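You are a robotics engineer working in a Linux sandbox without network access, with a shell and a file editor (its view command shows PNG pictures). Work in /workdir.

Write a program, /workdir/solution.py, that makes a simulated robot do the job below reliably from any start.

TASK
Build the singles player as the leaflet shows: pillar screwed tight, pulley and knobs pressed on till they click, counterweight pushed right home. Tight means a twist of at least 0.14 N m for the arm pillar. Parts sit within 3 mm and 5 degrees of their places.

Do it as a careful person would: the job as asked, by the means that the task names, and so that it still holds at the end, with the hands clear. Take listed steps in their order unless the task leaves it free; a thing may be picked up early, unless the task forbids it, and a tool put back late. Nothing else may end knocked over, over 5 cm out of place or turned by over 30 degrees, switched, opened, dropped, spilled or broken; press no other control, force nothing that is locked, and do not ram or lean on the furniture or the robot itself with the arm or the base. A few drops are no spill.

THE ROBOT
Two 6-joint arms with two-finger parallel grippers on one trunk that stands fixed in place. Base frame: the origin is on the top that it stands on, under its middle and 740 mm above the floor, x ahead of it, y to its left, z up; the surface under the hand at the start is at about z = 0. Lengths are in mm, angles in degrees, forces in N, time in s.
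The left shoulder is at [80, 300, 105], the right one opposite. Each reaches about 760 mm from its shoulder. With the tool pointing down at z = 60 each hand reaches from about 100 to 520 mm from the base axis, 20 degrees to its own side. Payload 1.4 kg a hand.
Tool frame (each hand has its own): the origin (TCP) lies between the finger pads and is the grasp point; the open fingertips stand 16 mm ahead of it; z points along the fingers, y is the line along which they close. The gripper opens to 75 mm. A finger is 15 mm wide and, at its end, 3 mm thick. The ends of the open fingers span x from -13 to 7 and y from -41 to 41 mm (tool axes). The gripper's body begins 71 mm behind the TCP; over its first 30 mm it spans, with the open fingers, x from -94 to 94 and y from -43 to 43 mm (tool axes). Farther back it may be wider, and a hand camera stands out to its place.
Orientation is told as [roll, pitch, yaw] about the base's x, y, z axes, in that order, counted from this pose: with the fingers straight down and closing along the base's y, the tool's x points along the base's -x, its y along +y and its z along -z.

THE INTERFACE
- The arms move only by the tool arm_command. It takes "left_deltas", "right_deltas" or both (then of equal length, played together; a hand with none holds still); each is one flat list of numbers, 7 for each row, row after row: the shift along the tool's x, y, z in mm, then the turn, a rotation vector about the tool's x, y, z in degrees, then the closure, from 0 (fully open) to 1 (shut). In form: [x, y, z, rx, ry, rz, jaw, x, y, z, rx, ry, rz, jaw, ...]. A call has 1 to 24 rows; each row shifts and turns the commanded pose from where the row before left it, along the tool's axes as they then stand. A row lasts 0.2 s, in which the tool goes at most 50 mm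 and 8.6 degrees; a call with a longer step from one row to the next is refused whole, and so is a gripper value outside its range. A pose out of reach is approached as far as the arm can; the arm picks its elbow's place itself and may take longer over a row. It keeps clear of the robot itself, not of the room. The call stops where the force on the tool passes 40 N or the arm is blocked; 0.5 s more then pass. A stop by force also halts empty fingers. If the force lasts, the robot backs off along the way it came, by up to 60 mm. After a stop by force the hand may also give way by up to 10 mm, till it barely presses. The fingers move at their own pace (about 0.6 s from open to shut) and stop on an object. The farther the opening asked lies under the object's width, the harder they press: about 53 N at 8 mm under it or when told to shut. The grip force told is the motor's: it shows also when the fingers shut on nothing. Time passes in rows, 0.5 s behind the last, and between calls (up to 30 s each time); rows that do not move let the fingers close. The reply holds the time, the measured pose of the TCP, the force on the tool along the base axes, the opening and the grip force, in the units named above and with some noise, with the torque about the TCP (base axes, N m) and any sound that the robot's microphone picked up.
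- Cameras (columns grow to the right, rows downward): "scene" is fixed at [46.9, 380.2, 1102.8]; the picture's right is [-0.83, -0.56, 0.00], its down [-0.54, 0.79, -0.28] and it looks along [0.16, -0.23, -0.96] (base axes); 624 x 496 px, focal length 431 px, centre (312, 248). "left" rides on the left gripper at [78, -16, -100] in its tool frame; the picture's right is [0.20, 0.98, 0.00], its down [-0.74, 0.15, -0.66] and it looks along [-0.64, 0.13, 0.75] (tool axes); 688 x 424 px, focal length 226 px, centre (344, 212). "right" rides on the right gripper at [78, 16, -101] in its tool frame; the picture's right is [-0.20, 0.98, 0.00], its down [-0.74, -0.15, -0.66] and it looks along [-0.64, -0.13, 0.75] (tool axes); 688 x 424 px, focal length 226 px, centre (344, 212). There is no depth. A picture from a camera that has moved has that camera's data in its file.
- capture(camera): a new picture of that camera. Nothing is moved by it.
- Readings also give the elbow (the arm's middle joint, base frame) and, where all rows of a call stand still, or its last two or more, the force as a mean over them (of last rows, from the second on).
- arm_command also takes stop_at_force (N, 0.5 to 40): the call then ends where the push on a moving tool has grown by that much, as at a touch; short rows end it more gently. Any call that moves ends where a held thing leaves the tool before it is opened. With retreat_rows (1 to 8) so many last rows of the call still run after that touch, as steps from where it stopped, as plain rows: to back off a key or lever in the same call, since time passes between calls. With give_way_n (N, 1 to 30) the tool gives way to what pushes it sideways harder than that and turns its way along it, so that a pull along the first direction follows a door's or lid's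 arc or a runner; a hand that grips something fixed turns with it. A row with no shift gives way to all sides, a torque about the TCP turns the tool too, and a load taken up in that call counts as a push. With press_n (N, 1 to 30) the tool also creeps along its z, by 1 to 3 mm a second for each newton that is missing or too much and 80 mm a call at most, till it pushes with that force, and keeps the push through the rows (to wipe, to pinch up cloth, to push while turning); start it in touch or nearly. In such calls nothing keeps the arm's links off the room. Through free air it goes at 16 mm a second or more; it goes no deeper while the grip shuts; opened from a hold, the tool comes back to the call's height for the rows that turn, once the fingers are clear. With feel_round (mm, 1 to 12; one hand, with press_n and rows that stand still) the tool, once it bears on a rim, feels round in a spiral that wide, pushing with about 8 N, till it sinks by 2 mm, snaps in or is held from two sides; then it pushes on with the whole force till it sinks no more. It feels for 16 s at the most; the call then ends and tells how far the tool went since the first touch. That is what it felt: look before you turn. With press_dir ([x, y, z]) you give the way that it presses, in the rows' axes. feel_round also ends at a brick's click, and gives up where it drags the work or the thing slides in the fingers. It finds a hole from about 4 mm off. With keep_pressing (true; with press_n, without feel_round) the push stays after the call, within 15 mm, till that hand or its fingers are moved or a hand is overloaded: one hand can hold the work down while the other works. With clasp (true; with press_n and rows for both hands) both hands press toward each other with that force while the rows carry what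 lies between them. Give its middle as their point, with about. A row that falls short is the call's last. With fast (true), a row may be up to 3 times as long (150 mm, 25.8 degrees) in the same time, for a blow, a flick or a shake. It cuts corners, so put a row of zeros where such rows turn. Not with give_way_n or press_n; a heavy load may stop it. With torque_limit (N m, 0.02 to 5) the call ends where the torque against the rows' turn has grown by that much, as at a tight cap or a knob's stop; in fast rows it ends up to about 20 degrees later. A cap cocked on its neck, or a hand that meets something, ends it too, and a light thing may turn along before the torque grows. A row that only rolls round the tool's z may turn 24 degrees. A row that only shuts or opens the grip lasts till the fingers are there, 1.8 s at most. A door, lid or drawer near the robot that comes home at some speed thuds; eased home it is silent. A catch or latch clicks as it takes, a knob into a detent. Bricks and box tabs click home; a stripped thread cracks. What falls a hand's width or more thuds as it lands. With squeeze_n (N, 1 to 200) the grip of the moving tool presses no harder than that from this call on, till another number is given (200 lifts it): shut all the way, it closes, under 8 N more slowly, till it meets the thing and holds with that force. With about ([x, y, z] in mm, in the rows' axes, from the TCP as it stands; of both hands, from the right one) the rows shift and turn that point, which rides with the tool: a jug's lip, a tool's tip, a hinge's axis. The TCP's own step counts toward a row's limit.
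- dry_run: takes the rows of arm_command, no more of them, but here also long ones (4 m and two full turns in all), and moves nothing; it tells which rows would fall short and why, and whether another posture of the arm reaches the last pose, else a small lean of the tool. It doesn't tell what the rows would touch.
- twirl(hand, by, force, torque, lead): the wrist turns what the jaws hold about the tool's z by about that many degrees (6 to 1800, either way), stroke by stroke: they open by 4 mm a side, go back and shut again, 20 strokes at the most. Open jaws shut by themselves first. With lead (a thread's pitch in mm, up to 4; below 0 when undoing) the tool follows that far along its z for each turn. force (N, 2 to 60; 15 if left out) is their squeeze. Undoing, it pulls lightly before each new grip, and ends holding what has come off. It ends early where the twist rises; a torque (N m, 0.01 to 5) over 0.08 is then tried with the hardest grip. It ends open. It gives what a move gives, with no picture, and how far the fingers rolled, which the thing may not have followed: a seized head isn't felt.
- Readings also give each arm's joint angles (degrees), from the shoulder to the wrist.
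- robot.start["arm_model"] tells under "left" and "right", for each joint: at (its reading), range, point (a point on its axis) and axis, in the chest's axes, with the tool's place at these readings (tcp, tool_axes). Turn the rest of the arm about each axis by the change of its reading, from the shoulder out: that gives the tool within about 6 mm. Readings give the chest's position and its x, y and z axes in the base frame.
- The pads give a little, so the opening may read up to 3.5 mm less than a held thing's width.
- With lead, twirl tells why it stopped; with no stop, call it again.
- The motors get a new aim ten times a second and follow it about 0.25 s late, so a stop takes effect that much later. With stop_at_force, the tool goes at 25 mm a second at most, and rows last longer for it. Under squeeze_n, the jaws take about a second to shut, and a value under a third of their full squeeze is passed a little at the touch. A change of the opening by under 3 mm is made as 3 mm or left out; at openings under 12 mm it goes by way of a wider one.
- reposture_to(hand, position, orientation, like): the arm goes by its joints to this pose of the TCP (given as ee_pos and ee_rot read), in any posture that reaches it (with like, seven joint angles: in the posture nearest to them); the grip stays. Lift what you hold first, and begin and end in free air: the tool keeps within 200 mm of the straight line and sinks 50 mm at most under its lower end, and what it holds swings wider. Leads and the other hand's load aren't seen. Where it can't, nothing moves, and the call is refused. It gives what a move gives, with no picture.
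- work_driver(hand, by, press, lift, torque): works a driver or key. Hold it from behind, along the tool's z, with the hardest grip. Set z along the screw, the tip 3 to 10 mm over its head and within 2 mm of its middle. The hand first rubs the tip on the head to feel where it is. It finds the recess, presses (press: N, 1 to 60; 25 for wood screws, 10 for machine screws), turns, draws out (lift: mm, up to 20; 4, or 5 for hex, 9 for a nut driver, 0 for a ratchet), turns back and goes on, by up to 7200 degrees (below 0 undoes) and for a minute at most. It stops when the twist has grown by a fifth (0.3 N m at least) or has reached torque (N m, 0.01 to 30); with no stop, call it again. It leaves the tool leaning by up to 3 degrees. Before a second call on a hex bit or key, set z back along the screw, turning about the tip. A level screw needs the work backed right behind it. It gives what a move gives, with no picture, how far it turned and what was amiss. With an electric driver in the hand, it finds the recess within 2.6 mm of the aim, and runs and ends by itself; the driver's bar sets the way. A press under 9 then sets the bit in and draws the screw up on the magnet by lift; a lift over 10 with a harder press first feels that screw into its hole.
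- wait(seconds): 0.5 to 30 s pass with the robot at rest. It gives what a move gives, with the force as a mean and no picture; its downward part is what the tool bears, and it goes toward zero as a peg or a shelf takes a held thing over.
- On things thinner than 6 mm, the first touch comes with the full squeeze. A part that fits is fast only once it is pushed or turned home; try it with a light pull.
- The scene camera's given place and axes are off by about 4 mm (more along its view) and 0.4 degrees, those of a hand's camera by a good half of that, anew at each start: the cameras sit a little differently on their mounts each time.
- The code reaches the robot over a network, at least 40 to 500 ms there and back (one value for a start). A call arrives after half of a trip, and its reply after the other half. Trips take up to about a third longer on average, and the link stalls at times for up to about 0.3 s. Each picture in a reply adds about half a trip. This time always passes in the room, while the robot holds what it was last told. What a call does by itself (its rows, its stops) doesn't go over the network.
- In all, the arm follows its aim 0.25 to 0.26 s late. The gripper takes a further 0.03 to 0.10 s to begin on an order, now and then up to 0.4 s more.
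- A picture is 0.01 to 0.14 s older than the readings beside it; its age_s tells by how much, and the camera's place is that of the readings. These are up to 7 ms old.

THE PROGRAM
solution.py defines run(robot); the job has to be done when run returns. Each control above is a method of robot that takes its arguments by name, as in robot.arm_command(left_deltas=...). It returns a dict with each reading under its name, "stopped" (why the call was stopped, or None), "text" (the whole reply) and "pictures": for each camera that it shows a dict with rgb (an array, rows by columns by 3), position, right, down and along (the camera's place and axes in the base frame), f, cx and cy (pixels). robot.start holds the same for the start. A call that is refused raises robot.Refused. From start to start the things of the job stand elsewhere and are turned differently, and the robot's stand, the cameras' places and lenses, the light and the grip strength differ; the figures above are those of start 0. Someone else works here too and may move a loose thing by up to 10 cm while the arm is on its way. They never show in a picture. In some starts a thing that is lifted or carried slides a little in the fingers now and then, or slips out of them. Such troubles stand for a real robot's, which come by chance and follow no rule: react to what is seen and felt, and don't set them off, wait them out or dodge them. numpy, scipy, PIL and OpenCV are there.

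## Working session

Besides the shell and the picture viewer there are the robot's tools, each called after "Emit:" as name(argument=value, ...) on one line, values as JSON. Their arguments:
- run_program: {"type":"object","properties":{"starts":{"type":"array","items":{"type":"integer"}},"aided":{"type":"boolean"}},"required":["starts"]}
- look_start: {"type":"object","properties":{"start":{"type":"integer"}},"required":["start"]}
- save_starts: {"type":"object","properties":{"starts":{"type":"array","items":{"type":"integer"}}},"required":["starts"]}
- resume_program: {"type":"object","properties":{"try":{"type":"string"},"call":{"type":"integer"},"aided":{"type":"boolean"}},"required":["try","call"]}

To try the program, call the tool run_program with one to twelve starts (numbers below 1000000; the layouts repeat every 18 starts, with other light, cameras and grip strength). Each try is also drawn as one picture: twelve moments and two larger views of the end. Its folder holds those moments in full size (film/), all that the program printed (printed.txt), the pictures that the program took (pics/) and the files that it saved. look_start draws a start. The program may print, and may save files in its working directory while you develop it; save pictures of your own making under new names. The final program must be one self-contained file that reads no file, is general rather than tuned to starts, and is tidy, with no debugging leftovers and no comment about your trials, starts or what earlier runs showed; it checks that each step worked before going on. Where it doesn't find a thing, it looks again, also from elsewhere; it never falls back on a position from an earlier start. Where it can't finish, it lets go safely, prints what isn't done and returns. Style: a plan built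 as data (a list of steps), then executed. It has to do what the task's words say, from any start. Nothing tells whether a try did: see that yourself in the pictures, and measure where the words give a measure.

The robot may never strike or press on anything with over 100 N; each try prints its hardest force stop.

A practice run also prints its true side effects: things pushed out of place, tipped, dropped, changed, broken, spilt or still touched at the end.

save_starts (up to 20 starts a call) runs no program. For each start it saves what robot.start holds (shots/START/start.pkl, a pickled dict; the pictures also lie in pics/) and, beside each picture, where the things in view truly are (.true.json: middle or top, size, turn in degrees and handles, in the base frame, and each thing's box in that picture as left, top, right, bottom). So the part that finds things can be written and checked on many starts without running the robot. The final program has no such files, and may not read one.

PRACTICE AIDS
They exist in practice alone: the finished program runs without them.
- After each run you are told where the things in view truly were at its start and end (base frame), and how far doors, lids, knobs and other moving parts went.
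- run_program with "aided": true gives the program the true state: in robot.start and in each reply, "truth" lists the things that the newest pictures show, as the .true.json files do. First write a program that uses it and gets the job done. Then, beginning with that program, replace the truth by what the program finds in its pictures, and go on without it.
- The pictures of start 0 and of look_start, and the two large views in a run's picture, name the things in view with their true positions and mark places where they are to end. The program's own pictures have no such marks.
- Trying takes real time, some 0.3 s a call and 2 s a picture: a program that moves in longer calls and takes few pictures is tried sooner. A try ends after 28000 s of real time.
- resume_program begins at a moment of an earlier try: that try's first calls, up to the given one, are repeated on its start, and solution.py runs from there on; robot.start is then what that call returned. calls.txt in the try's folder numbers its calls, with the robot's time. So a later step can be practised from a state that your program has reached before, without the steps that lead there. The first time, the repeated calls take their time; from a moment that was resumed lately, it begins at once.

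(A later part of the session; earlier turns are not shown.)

```bash
cd /workdir && cat src/g_plan.py
```

```text
# ---------------------------------------------------------------- planning grips and the way of a part to its seat

SLACK = 11.         # how much wider than a part the fingers stand as they come and go
HOVER = 42.         # how far above its grip the hand stops to look at a part
STANDOFF = 11.5     # how far short of the first touch it stops to look at a seat
AFAR = (0, 90, 75, 90, 0)       # a posture, but for its azimuth, with the hand well away from the robot
STEEPEST = np.cos(np.radians(54))
COST = attrgetter('cost')


def bite(part, lean):
    """The tool's pose on a part, leaning so from its axis: as deep as what lies under the part allows."""
    low, high = part.band
    for height, depth in itertools.product((.5, .6, .7, .8), np.arange(5, 14.1, .5)):
        G = shift(z=low + (high - low) * (height if abs(lean) < 90 else 1 - height)) @ ry(lean + 180) @ shift(z=-depth)
        tips = move(G, FINGER)
        if ((abs(lean) > 60 or tips[:, 2].min() > low + 1.7) and (abs(lean) < 120 or tips[:, 2].max() < high - 1.7)
                and (not 35 < abs(lean) < 145 or (-np.sign(lean) * tips[:, 0]).max() < part.width(0) / 2 - part.spare)):
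            return G
    return None


def squared(part, X):
    """The pose of a round part, turned about its axis so that its y is level."""
    return X if part.folds or abs(X[2, 2]) > .9999 else X @ rz(heading(X[2, :2]))


@dataclass
class Hold:
    """One way for an arm to have a part at some pose."""
    arm: Arm
    pose: np.ndarray    # the part's
    grip: np.ndarray    # the tool's, in the part's frame
    width: float
    cost: float

    @property
    def tool(self):
        return self.pose @ self.grip


class Planner:
    """Finds the next carry for a step: to the seat if that can be done, else to where the part can be taken anew."""

    def __init__(self, cell, step, shunned=()):
        self.cell, self.step, self.part, self.shunned = cell, step, step.part, shunned
        self.obstacles = {arm: cell.obstacles(arm, self.part, parked=True) for arm in cell.arms}
        bites = ((lean, bite(self.part, lean)) for lean in np.arange(-172.5, 180.1, 7.5))
        self.bites = {lean: G for lean, G in bites if G is not None}
        self.known = {}

    def fits(self, hold, way, reach):
        """Whether the hand is clear there, and can come along `way` from as far as `reach`."""
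        arm, own = hold.arm, Obstacles(placed(self.part.solids, hold.pose))
        postures = []
        for back in (0, reach, reach / 2):
            q = arm.solve(shift(*way * back) @ hold.tool, 2.5 if back == 0 else 1.5)
            if q is None:
                return False
            hand, links = arm.body(q, hold.width + SLACK)
            if (self.obstacles[arm].room(hand[:2], 1., 1.) < 1. or own.room(hand, 2., 2.) < 2.
                    or self.obstacles[arm].room(hand[2:], 5., 5.) < 5. or self.obstacles[arm].room(links[1:], 8., 8.) < 8.
                    or Obstacles(links[:2]).room(hand, 6., 6.) < 6.):
                return False
            postures.append(q)
        there, above, between = postures
        stations = [arm.q, np.r_[arm.q[0], AFAR], np.r_[above[0], AFAR], raised(arm, above, 60)]
        return not any(arm.cramped(q) for q in postures) or arm.allows(
            [*(q for a, b in zip(stations, stations[1:]) for q in np.linspace(a, b, 5)[1:]), above, between, there], 3)

    def awkwardness(self, arm, T):
        """What speaks against that pose of the tool: joints near their limits, a lean, an earlier failure there."""
        q = arm.solve(T, 2.5) if norm(T[:2, 3] - (60, 300 * arm.side)) < 680 else None
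        if q is None:
            return np.inf
        return (np.exp(-np.minimum(q - LOW, HIGH - q) / 7).sum() + np.exp((30 - q[2]) / 8)
                + 2 * abs(T[2, 1]) + 2 * (T[2, 0] + .15) ** 2
                + sum(3 for bad in self.shunned if norm(untwist(inv(bad) @ T)) < 25))

    def holds(self, poses, way=UP, reach=HOVER, leans=None):
        """The best hold of each kind on the part, for any of the poses (each comes with a cost)."""
        part, kinds = self.part, {}
        for (X, extra), side in itertools.product(poses, part.sides or np.arange(0, 360, 15)):
            for lean in leans or self.bites:
                grip = rz(side) @ self.bites[lean]
                T = X @ grip
                if T[2, 2] > -STEEPEST or abs(T[2, 1]) > .6:
                    continue
                for arm in self.cell.arms:
                    cost = extra + self.awkwardness(arm, T)
                    if np.isfinite(cost):
                        kind = arm.name, lean, side if part.folds else None
                        kinds.setdefault(kind, []).append(Hold(arm, X, grip, part.width(side), cost))
        best = {kind: next((hold for hold in sorted(holds, key=COST) if self.fits(hold, way, reach)), None)
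                for kind, holds in kinds.items()}
        return {kind: hold for kind, hold in best.items() if hold}

    def seatings(self):
        step, seat = self.step, self.cell.plinth @ self.step.seat
        poses = [(seat @ rz(360 * k / self.part.folds), 0) for k in range(self.part.folds)] or [(seat, 0)]
        return self.holds(poses, seat[:3, 2], step.travel + STANDOFF)

    def strokes(self):
        """The holds, 10 degrees apart, of the longest clockwise stroke round the part in its seat."""
        seat, width, best = self.cell.plinth @ self.step.seat, self.part.width(0), (-1e9, [])
        for arm, lean in itertools.product(self.cell.arms, np.arange(-45, 46, 7.5)):
            holds = [Hold(arm, seat, rz(-side) @ self.bites[lean], width, 0) for side in range(0, 360, 10)]
            fitting = [arm.solve(hold.tool, 5) is not None and self.fits(hold, UP, 24) for hold in holds]
            for first in np.flatnonzero(fitting):
                n = next(n for n in range(12) if n == 11 or not fitting[(first + n) % 36])
                stroke = (holds * 2)[first:first + n]
                swing = abs(np.diff([arm.solve(hold.tool) for hold in stroke], axis=0)).sum(0)
                best = max(best, (n - abs(lean) / 10 - swing[:5].sum() / 100, stroke), key=lambda pair: pair[0])
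        if len(best[1]) < 3:
            raise Trouble(f'no hand has room to turn the {self.part.name}')
        return best[1]

    def pinch(self, X):
        """A hold over the tube with one finger behind the weight at X and one before the tone arm's pivot."""
        seat = self.cell.plinth @ self.step.seat
        front, back = -PIVOT_TO_WEIGHT - unmove(seat, X[:3, 3])[2], WEIGHT_LENGTH
        holds = []
        for arm, side, flip in itertools.product(self.cell.arms, range(0, 360, 10), (90, -90)):
            grip = rz(side) @ shift(21, 0, (front + back) / 2) @ ry(-90) @ rz(flip) @ shift(-1.7)
            hold = Hold(arm, X, grip, OPEN - SLACK, 0)
            if hold.tool[2, 2] < -.78:
                hold.cost = self.awkwardness(arm, hold.tool) + 8 * (1 + hold.tool[2, 2])
                holds += [hold] * bool(np.isfinite(hold.cost))
        for hold in sorted(holds, key=COST):
            if self.fits(hold, UP, 30):
                return hold
        raise Trouble(f'no hand has room to push the {self.part.name} home')

    def takings(self, X):
        key = X.tobytes()
            self.known[key] = self.holds([(squared(self.part, X), 0)])

    def puttings(self, X):
        """Like takings; a round part may also be let go a little short of upright."""
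        holds = dict(self.takings(X))
        if X[2, 2] > .99 and not self.part.folds:
            leans = [lean for lean in self.bites if 40 < abs(lean) < 70]
            poses = [(X @ rz(yaw) @ ry(tilt), 1 + tilt / 8) for yaw in range(0, 360, 45) for tilt in (8, 16)]
            poses = [(shift(z=self.part.lowest(X) - self.part.lowest(Y)) @ Y, cost) for Y, cost in poses]
            holds = {**self.holds(poses, leans=leans), **holds}
        return holds

    def rests(self, start, lying):
        """Free places to put the part down, the handiest first."""
        cell, part = self.cell, self.part
        feet = np.array([(60, 300), (60, -300)])
        near = [feet[np.argmin(norm(feet - X[:2, 3]))] for X in (start, cell.plinth @ self.step.seat)]
        spots = np.array(list(itertools.product(range(100, 460, 30), range(-600, 601, 30))), float)
        spots = spots[abs(spots[:, 1] - cell.mat[1, 3]) < TABLE_END - 60]
        awkward = sum(np.square((norm(spots - foot) - 320) / 60) for foot in near) + norm(spots - start[:2, 3]) / 200
        things, used = Obstacles(cell.things(part)), []
        yaws = range(0, 360, 45) if lying or part.folds else (0,)
        for spot in spots[np.argsort(awkward)]:
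            if len(used) < 10 and all(norm(spot - other) > 50 for other in used):
                poses = [cell.laid(part, rz(yaw) @ ry(90 * lying), spot) for yaw in yaws]
                poses = [X for X in poses if cell.lies_flat(part, X, 10) and things.room(placed(part.solids, X), 28) >= 28]
                used += [spot] * bool(poses)
                yield from poses

    @staticmethod
    def match(takings, puttings):
        kinds = [kind for kind in takings if kind in puttings]
        return min(((takings[k], puttings[k]) for k in kinds), key=lambda p: p[0].cost + p[1].cost, default=None)

    def next_carry(self, X):
        """The holds at which to take the part and to let it go, and whether that is in its seat."""
        seatings, takings = self.seatings(), self.takings(X)
        if not seatings or not takings:
            raise Trouble(f'no hand can get at the {self.part.name} or at its seat')
        direct = self.match(takings, seatings)
        if direct:
            return *direct, True
        sideways, good = self.step.how == 'squeeze', []
        for Y in self.rests(X, sideways):
            if self.match(self.takings(Y), seatings):
                good.append(self.puttings(Y) if X[2, 2] < .5 else self.takings(Y))
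                carry = self.match(takings, good[-1])
                if carry:
                    return *carry, False
        fallback = None
        for Y in self.rests(X, X[2, 2] < .5):
            carry = self.match(takings, self.takings(Y))
            fallback = fallback or carry
            if carry and any(self.match(self.takings(Y), onward) for onward in good):
                return *carry, False
        if not fallback:
            raise Trouble(f'there is no way to bring the {self.part.name} to its seat')
        return *fallback, False
```

```bash
cd /workdir && cat src/h_job.py
```

```text
# ---------------------------------------------------------------- taking parts and fitting them

THREAD = 1080.      # how far the pillar turns till it is down


def lined_up(part, X, goal):
    """Of all the poses in which the part would look as at `goal`, the one nearest to X."""
    if part.two_faced and X[:3, 2] @ goal[:3, 2] < 0:
        goal = goal @ shift(z=2 * part.solids[0].middle[2]) @ rx(180)
    M = inv(goal) @ X
    yaw = heading((M[0, 0] + M[1, 1], M[1, 0] - M[0, 1]))
    return goal @ rz(np.round(yaw * part.folds / 360) * 360 / part.folds if part.folds else yaw)


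def offset(part, X, goal):
    """How the part at X is shifted and turned from the goal, along the goal's axes."""
    return untwist(inv(goal) @ lined_up(part, goal, X))


class Builder(Finder):
    def __init__(self, robot):
        super().__init__(robot)
        self.taken = None       # the hold on the part in hand, as it was when the fingers shut
        self.held = None        # that hold as last seen
        self.fast = False       # whether the present step's part has clicked, is tight or is squeezed home
        self.last_at = None     # where that part was last
        self.shunned = []       # poses of the tool at which something went wrong

    # Looking closely

    def inspect(self, view, part, screens=()):
        """Measures how the part sits in the fingers."""
        T, grip = self.held.arm.tool(view.q), self.taken.grip
        seen = fit([view], part.solids, T @ inv(grip), (2.5, 1, 2.5, .1, .1, .1), T, screens=screens, swell=.015)
        starts = [seen.pose, T @ inv(self.held.grip)]
        if seen.support < .6:
            starts += [T @ shift(z=slide) @ ry(swing) @ inv(grip) for slide in (0, 7) for swing in (-20, 0, 20)]
        for X in starts:
            slid = fit([view], part.solids, X, (4, 1.5, 4, 2, 8, 2), T, screens=screens, swell=.015)
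            seen = slid if slid.support > seen.support + .05 else seen
        self.held = replace(self.held, grip=inv(seen.pose) @ T)
        return seen

    def sight_seat(self, view, step, screens):
        """The step's seat as this picture tells it."""
        model = PLINTH + placed(self.assembly(), inv(self.plinth))
        about = self.plinth @ shift(*step.seat[:3, 3])
        seen = fit([view], model, self.plinth, (5, 5, 4, 1, 1, 1.5), about, screens=screens)
        if seen.support < .6:
            seen = max(seen, *(fit([view], model, shift(*way * 9) @ self.plinth, (6, 6, 4, 1, 1, 4), about, screens=screens)
                               for way in circle(1, 0, 6)), key=SUPPORT)
        if seen.support < .42:
            raise Adrift('the plinth is not where it was')
        if norm(move(seen.pose @ inv(self.plinth), about[:3, 3])[:2] - about[:2, 3]) > 3.5:
            self.plinth = levelled(seen.pose, PLINTH_TOP)
        return seen.pose @ step.seat

    def sight_both(self, step):
        """Sees the part in hand and its seat in one picture. Gives the tool's pose that would seat it, and the seat."""
        arm, part = self.held.arm, step.part
        view = self.look(arm)
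        self.inspect(view, part, placed(PLINTH, self.plinth) + self.assembly())
        seat = self.sight_seat(view, step, placed(self.load(part), arm.tool()))
        return self.aim_for(part, seat), seat

    def check(self, step, arm):
        """Looks at the part on its post or in its socket. Gives its pose and its seat's."""
        part, view = step.part, self.look(arm)
        seat = self.sight_seat(view, step, placed(part.solids, self.loose[part]))
        screens = placed(PLINTH[:1] + placed(self.assembly(), inv(self.plinth)), seat @ inv(step.seat))
        finds = []
        for short in np.arange(0, step.travel, 4):
            seen = fit([view], part.solids, seat @ shift(z=short), (.8, .8, 4, 1, 1, 3), seat @ shift(z=short),
                       screens=screens, swell=.01)
            finds.append(Find(self.rated([view], part, seen, screens), seen.pose))
        merit, X = max(finds, key=MERIT)
        if merit < .42:
            del self.loose[part]
            raise Trouble(f'the {part.name} is not in its place')
        self.loose[part] = self.plinth @ step.seat @ inv(seat) @ X
        return X, seat

    # Taking and putting

    def load(self, part):
        return placed(part.solids, inv(self.held.grip))

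    def aim_for(self, part, X):
        """The tool's pose that brings the held part to X, or to a pose as good."""
        arm, grip = self.held.arm, self.held.grip
        return lined_up(part, arm.tool() @ inv(grip), X) @ grip

    def reach(self, arm, T, load=()):
        q = arm.solve(T, .5)
        if q is None:
            raise Trouble(f'the {arm.name} arm cannot reach there')
        self.park(self.other(arm))
        self.travel(arm, q, load)

    def hover(self, hold, height=HOVER):
        """Brings the open hand over a hold."""
        hold.arm.jaw = min(OPEN, hold.width + SLACK)
        self.reach(hold.arm, shift(z=height) @ hold.tool)

    def descend(self, arm, goal):
        """Lowers the open fingers round a part."""
        arm.glide(shift(z=12) @ goal, 12)
        arm.glide(goal, 5)
        if arm.tool()[2, 3] - goal[2, 3] > 4:
            raise Trouble('the fingers have come down on something')
        arm.settle(goal, 1.3)

    def withdraw(self, arm, height=HOVER):
        """Lifts the hand straight up, as far as it can."""
        for share in (1, .7, .4):
            path = arm.straight(shift(z=height * share) @ arm.tool(), step=12)
            if path:
                return arm.drive(path)

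    def grasp(self, part, hold):
        arm = hold.arm
        self.descend(arm, hold.tool)
        miss = untwist(inv(hold.tool) @ arm.tool())
        arm.grip(0, squeeze_n=200)
        if not -5 < arm.width - hold.width < 2.5:
            raise Trouble(f'the {part.name} is not rightly between the fingers')
        self.taken = self.held = replace(hold, grip=hold.grip @ shift(miss[0], 0, miss[2]))
        del self.loose[part]

    def pick(self, part, hold):
        """Takes the part up, unless a close look shows that it lies otherwise than was planned for."""
        arm = hold.arm
        self.hover(hold)
        self.study(self.look(arm), part)
        change = offset(part, self.loose[part], hold.pose)
        if norm(change[:3]) > 9 or norm(change[3:]) > 11:
            return False
        self.grasp(part, replace(hold, pose=hold.pose @ twist(change)))
        if not self.withdraw(arm):
            raise Trouble(f'the {part.name} did not come up')
        self.inspect(self.look(arm), part)
        return True

    def let_go(self, part, X):
        """Opens the fingers and draws the hand back, leaving the part at X."""
        arm, width = self.held.arm, self.held.width
        self.loose[part], self.taken, self.held = X, None, None
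        arm.grip(width + SLACK)
        self.withdraw(arm)

    def put_down(self, part, hold):
        arm = hold.arm
        self.reach(arm, shift(z=HOVER) @ hold.tool, self.load(part))
        self.inspect(self.look(arm), part)
        goal = self.aim_for(part, hold.pose)
        arm.glide(shift(z=6) @ goal, 12)
        arm.settle(shift(z=6) @ goal, 1.5)
        arm.push(goal, -UP, 3, 3)
        arm.ease()
        X = arm.tool() @ inv(self.held.grip)
        self.let_go(part, self.laid(part, untilted(squared(part, X) if X[2, 2] < .7 else X), part.middle(X)))
        self.study(self.look(arm), part)

    # Fitting

    def offer(self, step, aside):
        """Brings the part to just short of where it first touches. Gives the tool's goal and the way to it."""
        arm = self.held.arm
        for gap in (6.5, 4):
            goal, seat = self.sight_both(step)
            goal = shift(*seat[:3, :2] @ aside) @ goal
            near = shift(*seat[:3, 2] * (step.travel + gap)) @ goal
            arm.glide(near, 6)
        arm.settle(near, .8)
        return goal, -seat[:3, 2]

    def enter(self, step, goal, way):
        """Lets the part find its post or socket under a light push. Gives how far it stays short of its seat."""
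        arm = self.held.arm
        if step.how == 'squeeze':
            arm.push(shift(*-way * (step.stiff - 3)) @ goal, way, 3.5)
            arm.ease()
            return (self.sight_both(step)[0] - arm.tool())[:3, 3] @ way
        short = arm.push(goal, way, 4)
        if short > (step.travel + step.stiff) / 2 - 1.5:
            arm.ease()
            arm.send([arm.aim] * 3, press_n=8, press_dir=(way @ arm.tool()[:3, :3]).tolist(), feel_round=4)
            arm.recentre()
            short = arm.push(goal, way, 4)
        return short

    def press(self, step, goal, way):
        """Pushes the part home. Gives how far it stays short."""
        arm = self.held.arm
        short = arm.push(goal, way, 12 if step.how == 'slip' else 30, 9 if step.how == 'click' else 2)
        self.fast = self.fast or arm.snapped
        return short

    def insert(self, step):
        """Sets the part in hand, which is near its seat, on its post or into its socket and lets it go."""
        arm, part = self.held.arm, step.part
        for aside in ((0, 0), (0, 0), (0, 1.5), (0, -1.5), (1.5, 0), (-1.5, 0)):
            goal, way = self.offer(step, aside)
            short = self.enter(step, goal, way)
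            entered = short < (step.travel + step.stiff) / 2
            if entered and (step.how in ('press', 'click') or step.how == 'slip' and short > 1.5):
                short = self.press(step, goal, way)
                entered = short < (4 if step.how == 'slip' else step.travel - 4)
            arm.ease()
            if entered:
                return self.let_go(part, self.plinth @ step.seat @ shift(z=max(short, 0)))
            arm.glide(shift(*-way * (step.travel + 8 - short)) @ arm.tool(), 4, 0 * way)
        raise Trouble(f'the {part.name} does not go on')

    def reseat(self, step):
        """Takes hold of a part that is not quite in its seat, and pushes it home or sets it on anew."""
        part, hold = step.part, self.seating(step)
        self.hover(hold, step.travel + STANDOFF)
        X, seat = self.check(step, hold.arm)
        self.grasp(part, replace(hold, pose=lined_up(part, hold.pose, X)))
        short = self.press(step, self.aim_for(part, seat), -seat[:3, 2])
        hold.arm.ease()
        if step.how == 'slip' and short > 2:
            self.withdraw(hold.arm, step.travel + 8 - short)
            return self.insert(step)
        self.let_go(part, self.plinth @ step.seat @ shift(z=max(short, 0)))

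    def stroke(self, hold, seat, span, squeeze, torque, pace):
        """Grips the pillar and turns it by the span, or till the twist rises by that torque. Gives how far it got."""
        arm = hold.arm
        arc = [arm.solve(seat @ rz(-angle) @ hold.grip, .3) for angle in np.linspace(0, span, int(span / pace) + 1)]
        if any(q is None for q in arc):
            raise Trouble(f'the {arm.name} arm cannot turn there')
        arm.settle(seat @ hold.grip, 1.5)
        arm.grip(0, squeeze_n=squeeze)
        if abs(arm.width - hold.width + 1) > 4:
            raise Trouble('the pillar is not between the fingers')
        stopped = not arm.drive(arc[1:], arm.strain_for(-3 * UP), torque_limit=torque)
        back = np.argmin(norm(np.array(arc) - arm.q))
        arm.ease()
        arm.grip(hold.width + 8, squeeze_n=200)
        arm.drive(arc[back::-1][::int(8 / pace)] + arc[:1])
        return back * span / (len(arc) - 1), stopped

    def screw(self, step):
        """Runs the pillar down with a light grip, tightens it with a firm one, and tries whether it is tight."""
        stroke = Planner(self, step).strokes()
        hold, span, turned = stroke[0], 10 * (len(stroke) - 1), 0
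        self.hover(hold, 24)
        seat = shift(z=3) @ self.check(step, hold.arm)[1]
        self.descend(hold.arm, seat @ hold.grip)
        while not self.fast and turned < 2 * THREAD:
            angle, stopped = self.stroke(hold, seat, span, 15, .1, 8)
            turned += max(angle, 30)
            if stopped or turned > THREAD + 60:
                turned += self.stroke(hold, seat, min(span, 45), 200, .3, 2.5)[0]
                angle, stopped = self.stroke(hold, seat, min(span, 25), 200, .17, 2.5)
                self.fast = stopped and angle < 15
        hold.arm.grip(hold.width + SLACK)
        self.withdraw(hold.arm)

    def squeeze(self, step):
        """Pushes the weight home between the fingers, the other one bearing on the tone arm's pivot."""
        part = step.part
        hold = Planner(self, step, self.shunned).pinch(self.loose[part])
        arm, planned = hold.arm, offset(part, hold.pose, self.plinth @ step.seat)[2]
        self.hover(hold, 30)
        X, seat = self.check(step, arm)
        short, home = offset(part, X, seat)[2], PIVOT_TO_WEIGHT + WEIGHT_LENGTH

        def astride(gap):
            return seat @ shift(z=(gap + planned) / 2) @ hold.grip

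        self.descend(arm, astride(short))
        for gap in np.linspace(short, 0, 5)[1:]:
            arm.jaw = home + gap - 2
            arm.glide(astride(gap), 3, np.zeros(3))
        arm.grip(0, squeeze_n=45)
        self.fast = abs(arm.width - home + 1.5) < 2.5
        arm.grip(home + SLACK, squeeze_n=200)
        self.withdraw(arm)

    # The course of a step

    def seating(self, step):
        holds = Planner(self, step, self.shunned).seatings().values()
        if not holds:
            raise Trouble(f'no hand can get at the seat of the {step.part.name}')
        return min(holds, key=COST)

    def on_post(self, step, X):
        miss = offset(step.part, X, self.plinth @ step.seat)
        return norm(miss[:2]) < 5 and -4 < miss[2] < step.travel + 1

    def bring(self, step):
        """Carries the part to its seat, or to where it can be taken in a way that suits the seat."""
        part = step.part
        take, put, final = Planner(self, step, self.shunned).next_carry(self.loose[part])
        if not self.pick(part, take):
            return
        self.fast = False
        if final:
            self.reach(put.arm, put.pose @ shift(z=step.travel + STANDOFF) @ put.grip, self.load(part))
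            self.insert(step)
        else:
            self.put_down(part, put)

    def finish(self, step):
        """Checks the part in its seat and does what it still needs. Tells whether it needed nothing."""
        part, place = step.part, step.part.middle(self.plinth @ step.seat)
        arm = min(self.arms, key=lambda arm: norm(arm.tool()[:3, 3] - place))
        if norm(arm.tool()[:3, 3] - place) > 110:
            hold = self.seating(step)
            arm = hold.arm
            self.hover(hold, max(HOVER, step.travel + STANDOFF))
        miss = offset(part, *self.check(step, arm))
        if miss[2] < 2 and abs(miss[5]) < 3.5 and (self.fast or step.how in ('slip', 'press')):
            return True
        {'screw': self.screw, 'squeeze': self.squeeze}.get(step.how, self.reseat)(step)
        return False

    def recover(self, step, trouble):
        """Gets the hands free again after trouble; a part that is still held goes back to where it was."""
        part = step.part
        arm = min(self.arms, key=lambda arm: -abs(arm.q - PARKED).max())
        self.shunned.append(arm.tool())
        if self.held and abs(arm.width - self.held.width) > 7:
            self.last_at, self.taken, self.held = arm.tool()[:3, 3], None, None
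            if norm(self.last_at - (self.plinth @ step.seat)[:3, 3]) < 70:
                self.loose[part] = self.plinth @ step.seat
        if not self.held:
            arm.grip(min(max(arm.width + SLACK, arm.jaw), OPEN), squeeze_n=200)
        if arm.tool()[2, 3] < 140:
            self.withdraw(arm)
        if isinstance(trouble, Adrift):
            self.refind_plinth()
        if self.held:
            self.put_down(part, self.taken)

    def carry_out(self, step):
        part, trouble, self.fast, self.shunned = step.part, None, False, []
        for _ in range(20):
            try:
                if trouble:
                    past, trouble = trouble, None
                    self.recover(step, past)
                if part not in self.loose:
                    self.seek([part], self.last_at)
                if part not in self.loose:
                    break
                self.last_at = part.middle(self.loose[part])
                if not self.on_post(step, self.loose[part]):
                    self.bring(step)
                elif self.finish(step):
                    del self.loose[part]
                    self.built.append(step)
                    return
            except Trouble as error:
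                trouble = error
        raise Trouble(trouble or f'the {part.name} could not be found or fitted')

    def prepare(self):
        self.get_bearings()
        self.calibrate()
        self.seek(PARTS, known=self.views)

    def clear_hands(self):
        for arm in self.arms:
            self.park(arm)


def run(robot):
    builder = Builder(robot)
    try:
        builder.prepare()
        for step in PLAN:
            builder.carry_out(step)
    except (Trouble, robot.Refused) as trouble:
        left = ', '.join(step.part.name for step in PLAN if step not in builder.built)
        print(f'Stopped, as {trouble}. Not fitted: {left}.')
    builder.clear_hands()
```

```bash
cd /workdir && cat dev/hook.py dev/log.py dev/why.py dev/pv.py dev/s9.py dev/dt.py dev/dt.sh dev/opt.py
```

```text
# ======== development hook
import pickle as _pk, time as _time
np.set_printoptions(suppress=True, precision=2, linewidth=200)
_LOG = []
def say(*a, end='\n', **k):
    t = ' '.join(map(str, a)) + end; _LOG.append(t)
    if ECHO: print(t, end='')
    else: open('log.txt', 'a').write(t)
ECHO = not __import__('os').path.exists('solution.py') or __name__ in ('solution', 'solh', '__main__')
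class Spy:
    def __init__(s, robot):
        s.r = robot; s.start = robot.start; s.Refused = robot.Refused; s.log = []; s.cks = {}; s.n0 = 0; s.truth = {}; s.last = robot.start; s.t0 = _time.time()
        s.note(robot.start)
    @property
    def n(s): return s.n0 + len(s.log)
    def checkpoint(s, c):
        arms = [{k: copy.deepcopy(v) for k, v in a.__dict__.items() if k not in ("robot", "camera_body", "camera")} | dict(blues=[np.median(np.vstack(a.camera.blues), axis=0)[None]] * 12) for a in c.arms]
        s.cks[s.n] = dict(arms=arms, mat=c.mat, plinth=c.plinth, leaflet=c.leaflet, loose={p.name: X for p, X in c.loose.items()}, built=len(c.built), truth=copy.deepcopy(s.truth))
        say(f'== checkpoint {s.n}: built {len(c.built)}')
    def restore(s, folder, n, cls):
        ck = _pk.load(open(folder + '/data.pkl', 'rb'))['cks'][n]; s.n0 = n
        c = cls.__new__(cls); st = s.start; s.start = _pk.load(open('/workdir/shots/0/start.pkl', 'rb')); c.__init__(s); s.start = st
        for a, d in zip(c.arms, ck['arms']): a.__dict__.update(d); a.camera.blues = d.get('blues', a.camera.blues)
        c.mat, c.plinth, c.leaflet, c.built = ck['mat'], ck['plinth'], ck['leaflet'], PLAN[:ck['built']]
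        c.loose = {p: ck['loose'][p.name] for p in PARTS if p.name in ck['loose']}; s.truth = ck['truth']
        if 't' not in s.last: s.last = dict(t=0)
        return c
    def note(s, r):
        for t in r.get('truth') or []: s.truth[t['name']] = t
    def __getattr__(s, name):
        def call(**k):
            r = getattr(s.r, name)(**k); s.note(r)
            if 't' in r: s.last = r
            s.log.append((name, k, {a: b for a, b in r.items() if a != 'pictures'}, {c: {a: b for a, b in p.items() if a != 'rgb'} for c, p in r.get('pictures', {}).items()}))
            extra = [l for l in r['text'].split('\n') if not re.match(r'(t:|left_|right_|chest|left joints|right joints|stops so far)', l)]
            if r['stopped']: extra.append('STOPPED ' + r['stopped'][:90])
            if extra and name not in ('capture', 'dry_run'): say(f'   [{s.n}]', name, *[f'{a}={b}' for a, b in k.items() if 'deltas' not in a and a != 'press_dir'], ':', ' | '.join(extra))
            return r
        return call
    def save(s, **more):
        _pk.dump(dict(log=s.log, cks=s.cks, n0=s.n0, start={a: b for a, b in s.start.items() if a != 'pictures'}, **more), open('data.pkl', 'wb'))
        print('calls', len(s.log), 'pictures', sum(l[0] == 'capture' for l in s.log), 'wall', round(_time.time() - s.t0), 'cpu', round(_time.process_time()), 'sim', s.last['t'])
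def true_pose(part, t, cell):
    c = np.array(t['centre'], float); R = rz(t['yaw'])
    if t['tilt'] > 60: R = R @ (rx(-90) if part is WEIGHT else ry(-90))
    elif t['tilt'] > 3:
        g = np.array([cell.on_mat(c + d) - cell.on_mat(c - d) for d in np.eye(3)[:2]]); R = rz(heading(g)) @ ry(-t['tilt'])
    P = dots_of(part.solids)
    return shift(*c) @ R @ shift(*-(P.min(0) + P.max(0)) / 2)
def true_fix(c, T):
    t = T['walnut plinth']; c.plinth = shift(*t['centre'][:2], PLINTH_TOP) @ rz(t['yaw'])
    t = T['counterweight']; t = T.get('blue work mat', dict(centre=[t['centre'][0], t['centre'][1] + 275])); c.mat = shift(*t['centre'][:2], MAT_TOP)
    t = T.get('singles player leaflet', dict(centre=[t['centre'][0] + 280, t['centre'][1]], yaw=-90)); c.leaflet = shift(*t['centre'][:2]) @ rz(t['yaw'] + 90) @ shift(-96)
class Replay:
    """Gives back the replies of an earlier try."""
    class Refused(Exception): pass
    def __init__(s, folder, n=0):
        import glob
        d = _pk.load(open(folder + '/data.pkl', 'rb')); s.log = d['log']; s.i = n - d['n0']; s.folder = folder
        files = sorted(glob.glob(folder + '/pics/*.png'), key=lambda f: int(f.split('/')[-1].split('_')[0]))
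        s.start = dict(d['start'], pictures={})
        for f in files:
            if f.split('/')[-1].startswith('000_'):
                import json; s.start['pictures'][f.split('_')[-1][:-4]] = dict({k: np.array(v) for k, v in json.load(open(f[:-3] + 'json')).items()}, rgb=cv2.imread(f)[..., ::-1].copy())
        shots = [i for i, l in enumerate(s.log) if l[0] == 'capture']
        s.files = dict(zip(shots, files[len(files) - len(shots):]))
    def __getattr__(s, name):
        def call(**k):
            if s.i >= len(s.log): raise SystemExit('end of log')
            n, _, r, pics = s.log[s.i]
            if n != name: raise SystemExit(f'diverged at {s.i}: {name} for {n}')
            r = dict(r, pictures={c: dict(p, rgb=cv2.imread(s.files[s.i])[..., ::-1].copy()) for c, p in pics.items()}); s.i += 1
            return r
        return call


def _r(x, n=1): return np.round(np.asarray(x, float), n) + 0
def _true(c, part, extra=False):
    T = c.robot.truth; t = T.get(part.name)
    if not t or 'walnut plinth' not in T: return ''
    p = T['walnut plinth']; P = shift(*p['centre'][:2], PLINTH_TOP) @ rz(p['yaw'])
    seat = P @ _SEATS[part.name]; D = dots_of(part.solids)
    rel = np.array(t['centre']) - move(seat, (D.min(0) + D.max(0)) / 2)
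    return f" TRUE {t['centre'] if norm(rel) > 70 else 'rel' + str(_r(rel @ seat[:3, :3]))} yaw {t['yaw']} tilt {t['tilt']}" + (f" plinth {p['centre'][:2]} {p['yaw']}" if extra else '')
_SEATS = {s.part.name: s.seat for s in PLAN}
def _line(c, what, *a): say(f'[{c.robot.n} t{c.robot.last["t"]:.0f}] {what}', *a)
def _wrap(cls, name):
    def deco(after):
        f = getattr(cls, name)
        def g(self, *a, **k):
            r = f(self, *a, **k); after(self, r, *a, **k); return r
        setattr(cls, name, g)
    return deco
_M = []
_fit = fit
_F = []
def fit(*a, **k):
    r = _fit(*a, **k); _F.append(r); del _F[:-12]; return r
@_wrap(Finder, 'rated')
def _(c, r, views, part, seen, screens): _M.append((r, seen.support))
_study0 = Finder.study
def _study(c, view, part):
    X = c.loose[part]; _M.clear()
    try: _study0(c, view, part)
    finally: _line(c, 'study', part.name.split()[-1], 'merit', _r(max(_M), 2), 'change', _r(offset(part, c.loose[part], X)) if part in c.loose else 'GONE', 'at', _r(part.middle(c.loose.get(part, X)), 0), round(angle_between(c.loose.get(part, X)[:3, 2], UP)), _true(c, part))
Finder.study = _study
@_wrap(Finder, 'find')
def _(c, r, part, views, chart): _line(c, 'find', part.name, len(views), _r(r.merit, 2), *([_r(part.middle(r.pose), 0), round(angle_between(r.pose[:3, 2], UP))] if r.merit else []), _true(c, part))
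@_wrap(Builder, 'inspect')
def _(c, r, view, part, screens=()):
    T = c.held.arm.tool(view.q); _line(c, '  held', 'sup', _r(r.support, 2), r.count, 'slid', _r(untwist(inv(T) @ r.pose @ c.taken.grip)), _true(c, part) if screens else '')
_seat0 = Builder.sight_seat
def _seat(c, view, step, screens):
    P = c.plinth; _F.clear(); r = None
    try: r = _seat0(c, view, step, screens); return r
    finally: _line(c, '  seat', 'sup', _r([f.support for f in _F], 2), _r(untwist(inv(P @ step.seat) @ r)) if r is not None else 'GONE')
Builder.sight_seat = _seat
_check0 = Builder.check
def _check(c, step, arm):
    _M.clear(); r = None
    try: r = _check0(c, step, arm); return r
    finally: _line(c, 'check', step.part.name.split()[-1], 'merit', _r(max(_M or [0]), 2), _r(offset(step.part, *r)) if r else 'GONE', 'fast', c.fast, _true(c, step.part, True))
Builder.check = _check
@_wrap(Builder, 'grasp')
def _(c, r, part, hold): _line(c, 'grasp', hold.arm.name, 'lean', round(angle_between(-hold.tool[:3, 2], UP)), 'width', _r(hold.arm.width - hold.width), 'miss', _r(untwist(inv(hold.tool) @ hold.arm.tool())))
@_wrap(Arm, 'push')
def _(a, r, goal, way, most, beyond=1.5): say(f'    [{a.robot.n}] push', most, 'short', _r(r), 'miss', _r(untwist(inv(goal) @ a.tool())), 'f', _r(a.force, 0), 'SNAP' * a.snapped)
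@_wrap(Builder, 'enter')
def _(c, r, step, goal, way): _line(c, 'enter', _r(r), 'of', step.travel)
@_wrap(Builder, 'stroke')
def _(c, r, hold, seat, span, squeeze, torque, pace): _line(c, 'stroke', span, squeeze, torque, '->', r[0], r[1], *([c.look(hold.arm) and _true(c, PILLAR, True)] if LOOKS and squeeze > 50 else []))
@_wrap(Builder, 'squeeze')
def _(c, r, step): _line(c, 'squeezed', c.fast)
@_wrap(Arm, 'grip')
def _(a, r, width, **k):
    if k.get('squeeze_n') == 45: say('    width', a.width)
@_wrap(Planner, 'next_carry')
def _(p, r, X): _line(p.cell, 'plan', p.part.name, r[0].arm.name, 'final' if r[2] else 'to ' + str(_r(r[1].pose[:3, 3], 0)), 'cost', _r([r[0].cost, r[1].cost]), 'q', _r(r[0].arm.solve(r[0].tool), 0), _r(r[0].arm.solve(r[1].tool), 0))
_recover0 = Builder.recover
def _recover(c, step, trouble):
    _line(c, 'TROUBLE', step.part.name, trouble); print('T', c.robot.n, step.part.name.split()[-1], trouble); return _recover0(c, step, trouble)
Builder.recover = _recover
_carry0 = Builder.carry_out
def _carry(c, step):
    c.robot.checkpoint(c); return _carry0(c, step)
Builder.carry_out = _carry
_prepare0 = Builder.prepare
def _prepare(c):
    if RESUME:
        d = c.robot.restore(*RESUME, Builder); c.__dict__.update(d.__dict__); PLAN[:] = PLAN[len(c.built):]; return
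    _prepare0(c); T = c.robot.truth
    if 'walnut plinth' in T:
        p = T['walnut plinth']; G = c.plinth @ inv(shift(*p['centre'][:2], PLINTH_TOP) @ rz(p['yaw']))
        say('gauge', untwist(inv(c.plinth) @ G @ c.plinth), *[_r(a.errors) for a in c.arms])
    if STEPS: PLAN[:] = [PLAN[i] for i in STEPS]
Builder.prepare = _prepare
STEPS = RESUME = None
LOOKS = True
_run = run
def run(robot):
    spy = Spy(robot)
    try: _run(spy)
    finally:
        if not isinstance(robot, Replay): spy.save()
from pv import *
def cell(run,n=None):
    f='/workdir/runs/'+run;d=_pk_load(f) if 0 else __import__('pickle').load(open(f+'/data.pkl','rb'))
    class F:
        start=__import__('pickle').load(open('/workdir/shots/0/start.pkl','rb'))
        class Refused(Exception): pass
        def dry_run(**k): raise F.Refused
    spy=Spy(F);c=spy.restore(f,n or max(d['cks']),Builder);return c,d
if __name__=='__main__':
  for run in sys.argv[1:]:
    c,d=cell(run);st=PLAN[len(c.built)];P=Planner(c,st);X=c.loose[st.part]
    print(run,st.part.name,'seatings',len(P.seatings()),'takings',len(P.takings(X)),X[:3,3],angle_between(X[:3,2],UP),'dry runs',sum(l[0]=='dry_run' for l in d['log']))
import sys;sys.path.insert(0,'/workdir/dev')
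from solh import *
def views_of(folder):
    """{call: view with the calibrated pose}, truth after each call"""
    f='/workdir/runs/'+folder;R=Replay(f,_pk_load(f)['n0']);d=_pk_load(f)
    class F: start=__import__('pickle').load(open('/workdir/shots/0/start.pkl','rb'));Refused=Exception
    spy=Spy(F);c=spy.restore(f,min(d['cks']),Cell);T=dict(spy.truth);out={}
    for i,(n,k,r,p) in enumerate(d['log']):
        for t in r.get('truth') or []: T[t['name']]=t
        if 't' in r:
            for a in c.arms: a.take(r)
        if n=='capture' and k['camera']!='scene':
            arm=c.arms[k['camera']=='right'];out[i+1+d['n0']]=(arm,arm.q,arm.width,R.files[i],p[k['camera']],dict(T),c.other(arm).q)
    def get(n):
        arm,q,w,file,p,T,q2=out[n];rgb=cv2.imread(file)[...,::-1].copy();v=View(dict(p,rgb=rgb),arm.camera.colour_names(rgb));v.arm,v.q,v.width,v.truth=arm,q,w,T;v.beside=sum(c.other(arm).body(q2),[]);arm.aim_view(v);return v
    return c,get,out,d
def _pk_load(f): return __import__('pickle').load(open(f+'/data.pkl','rb'))
def tile(v,solids,centre,half=45,sc=5,draw=True):
    u=v.pixels(centre[None])[0].round().astype(int);o=u-half
    im=cv2.resize(np.pad(v.rgb[...,::-1],((200,200),(200,200),(0,0)))[o[1]+200:o[1]+200+2*half,o[0]+200:o[0]+200+2*half],None,fx=sc,fy=sc,interpolation=cv2.INTER_CUBIC)
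    if draw:
        P=np.vstack([s.edges(v.eye)[0] for s in solids]);P=P[v.sees(P,(),solids)]
        for x,y in (v.pixels(P)-o+.5)*sc-.5: cv2.circle(im,(int(round(x)),int(round(y))),1,(0,255,0),-1)
    return im
def sheet(ims,n=4):
    h=max(i.shape[0] for i in ims);w=max(i.shape[1] for i in ims)
    ims=[np.pad(i,((0,h-i.shape[0]),(0,w-i.shape[1]),(0,0))) for i in ims];ims+=[0*ims[0]]*(-len(ims)%n)
    cv2.imwrite('/workdir/dev/v.png',np.vstack([np.hstack(ims[i:i+n]) for i in range(0,len(ims),n)]))
def seat_of(v,c,part):
    f=fit([v],PLINTH,c.plinth,(5,5,4,1,1,1.5));return f.pose@PLAN[PARTS.index(part)].seat
from s6 import *
def world(s):
    c=Builder(Fake(s));T=truth(s);true_fix(c,T)
    for p in PARTS:
        if p.name in T:
            X=true_pose(p,T[p.name],c);c.loose[p]=X if 3<T[p.name]['tilt']<60 or p is WEIGHT else c.laid(p,X,p.middle(X))
    return c
def lean(h): T=h.tool;return int(round(np.degrees(np.arcsin(T[2,0]))))
if __name__=='__main__':
  for s in map(int,sys.argv[1:]):
    c=world(s);out=[];t=time.time()
    for st in PLAN:
        o=st.part.name.split()[-1][:5]+':'
        if st.part in c.loose:
          for n in range(4):
            try: a,b,fin=Planner(c,st).next_carry(c.loose[st.part])
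            except Trouble as e: o+='!!'+str(e);break
            o+=f'{a.arm.name[0].upper()}{lean(a)}/{lean(b)}'+('' if fin else f'@{b.pose[0,3]:.0f},{b.pose[1,3]:.0f}>')
            if fin:break
            X=b.pose;c.loose[st.part]=c.laid(st.part,untilted(squared(st.part,X) if X[2,2]<.7 else X),st.part.middle(X))
          try:
            if st.how=='squeeze': h=Planner(c,st).pinch(c.plinth@st.seat@shift(z=19));o+=f'+{h.arm.name[0]}{lean(h)}'
            if st.how=='screw': h=Planner(c,st).strokes();o+=f'+{h[0].arm.name[0]}{lean(h[0])}x{len(h)}'
          except Trouble as e: o+='!!'+str(e)
          del c.loose[st.part]
        c.built.append(st);out.append(o)
    print(s,*out,round(time.time()-t))
from dv import *
def judge(part,X,t,c):
    P=dots_of(part.solids);m=move(X,(P.min(0)+P.max(0))/2);tilt=angle_between(X[:3,2],UP)
    if part.two_faced: tilt=min(tilt,180-tilt)
    e=norm(m-t['centre']);dy=0
    if part.folds: dy=(heading(X[:,0])-t['yaw']+180/part.folds)%(360/part.folds)-180/part.folds
    return e,tilt-t['tilt'],dy
if __name__=='__main__':
  for run in sys.argv[1:]:
    c,T=load(run);c.leaflet=c.leaflet@shift(-6);t=time.time();R={}
    c.note=lambda w,p,results: R.__setitem__(p,results)
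    miss=c.locate(PARTS,c.views,c.open_spots());o=[]
    for p in SEARCH_ORDER:
        r=R[p]
        if not r: o.append(p.name.split()[-1]+' NONE');continue
        e,dt,dy=judge(p,r[0].pose,T[p.name],c);other=next((x for x in r if norm(p.middle(x.pose)-p.middle(r[0].pose))>14),(0,0))
        bad=e>6 or abs(dt)>8 or abs(dy)>4 or p in miss
        o.append(f"{p.name.split()[-1][:4]} {r[0][0]*100:.0f}"+(f'({other[0]*100:.0f})' if other[0] else '')+(f' !e{e:.0f} t{dt:.0f} y{dy:.0f}!' if bad else ''))
    print(run[-2:],*o,round(time.time()-t))
cd /workdir; (python3 dev/dt.py 015_start18 015_start19 015_start21 015_start22 > /tmp/a & python3 dev/dt.py 015_start23 015_start24 015_start25 015_start26 > /tmp/b; wait; cat /tmp/a /tmp/b)
STEPS = [6,7,8,9,10,11]
```

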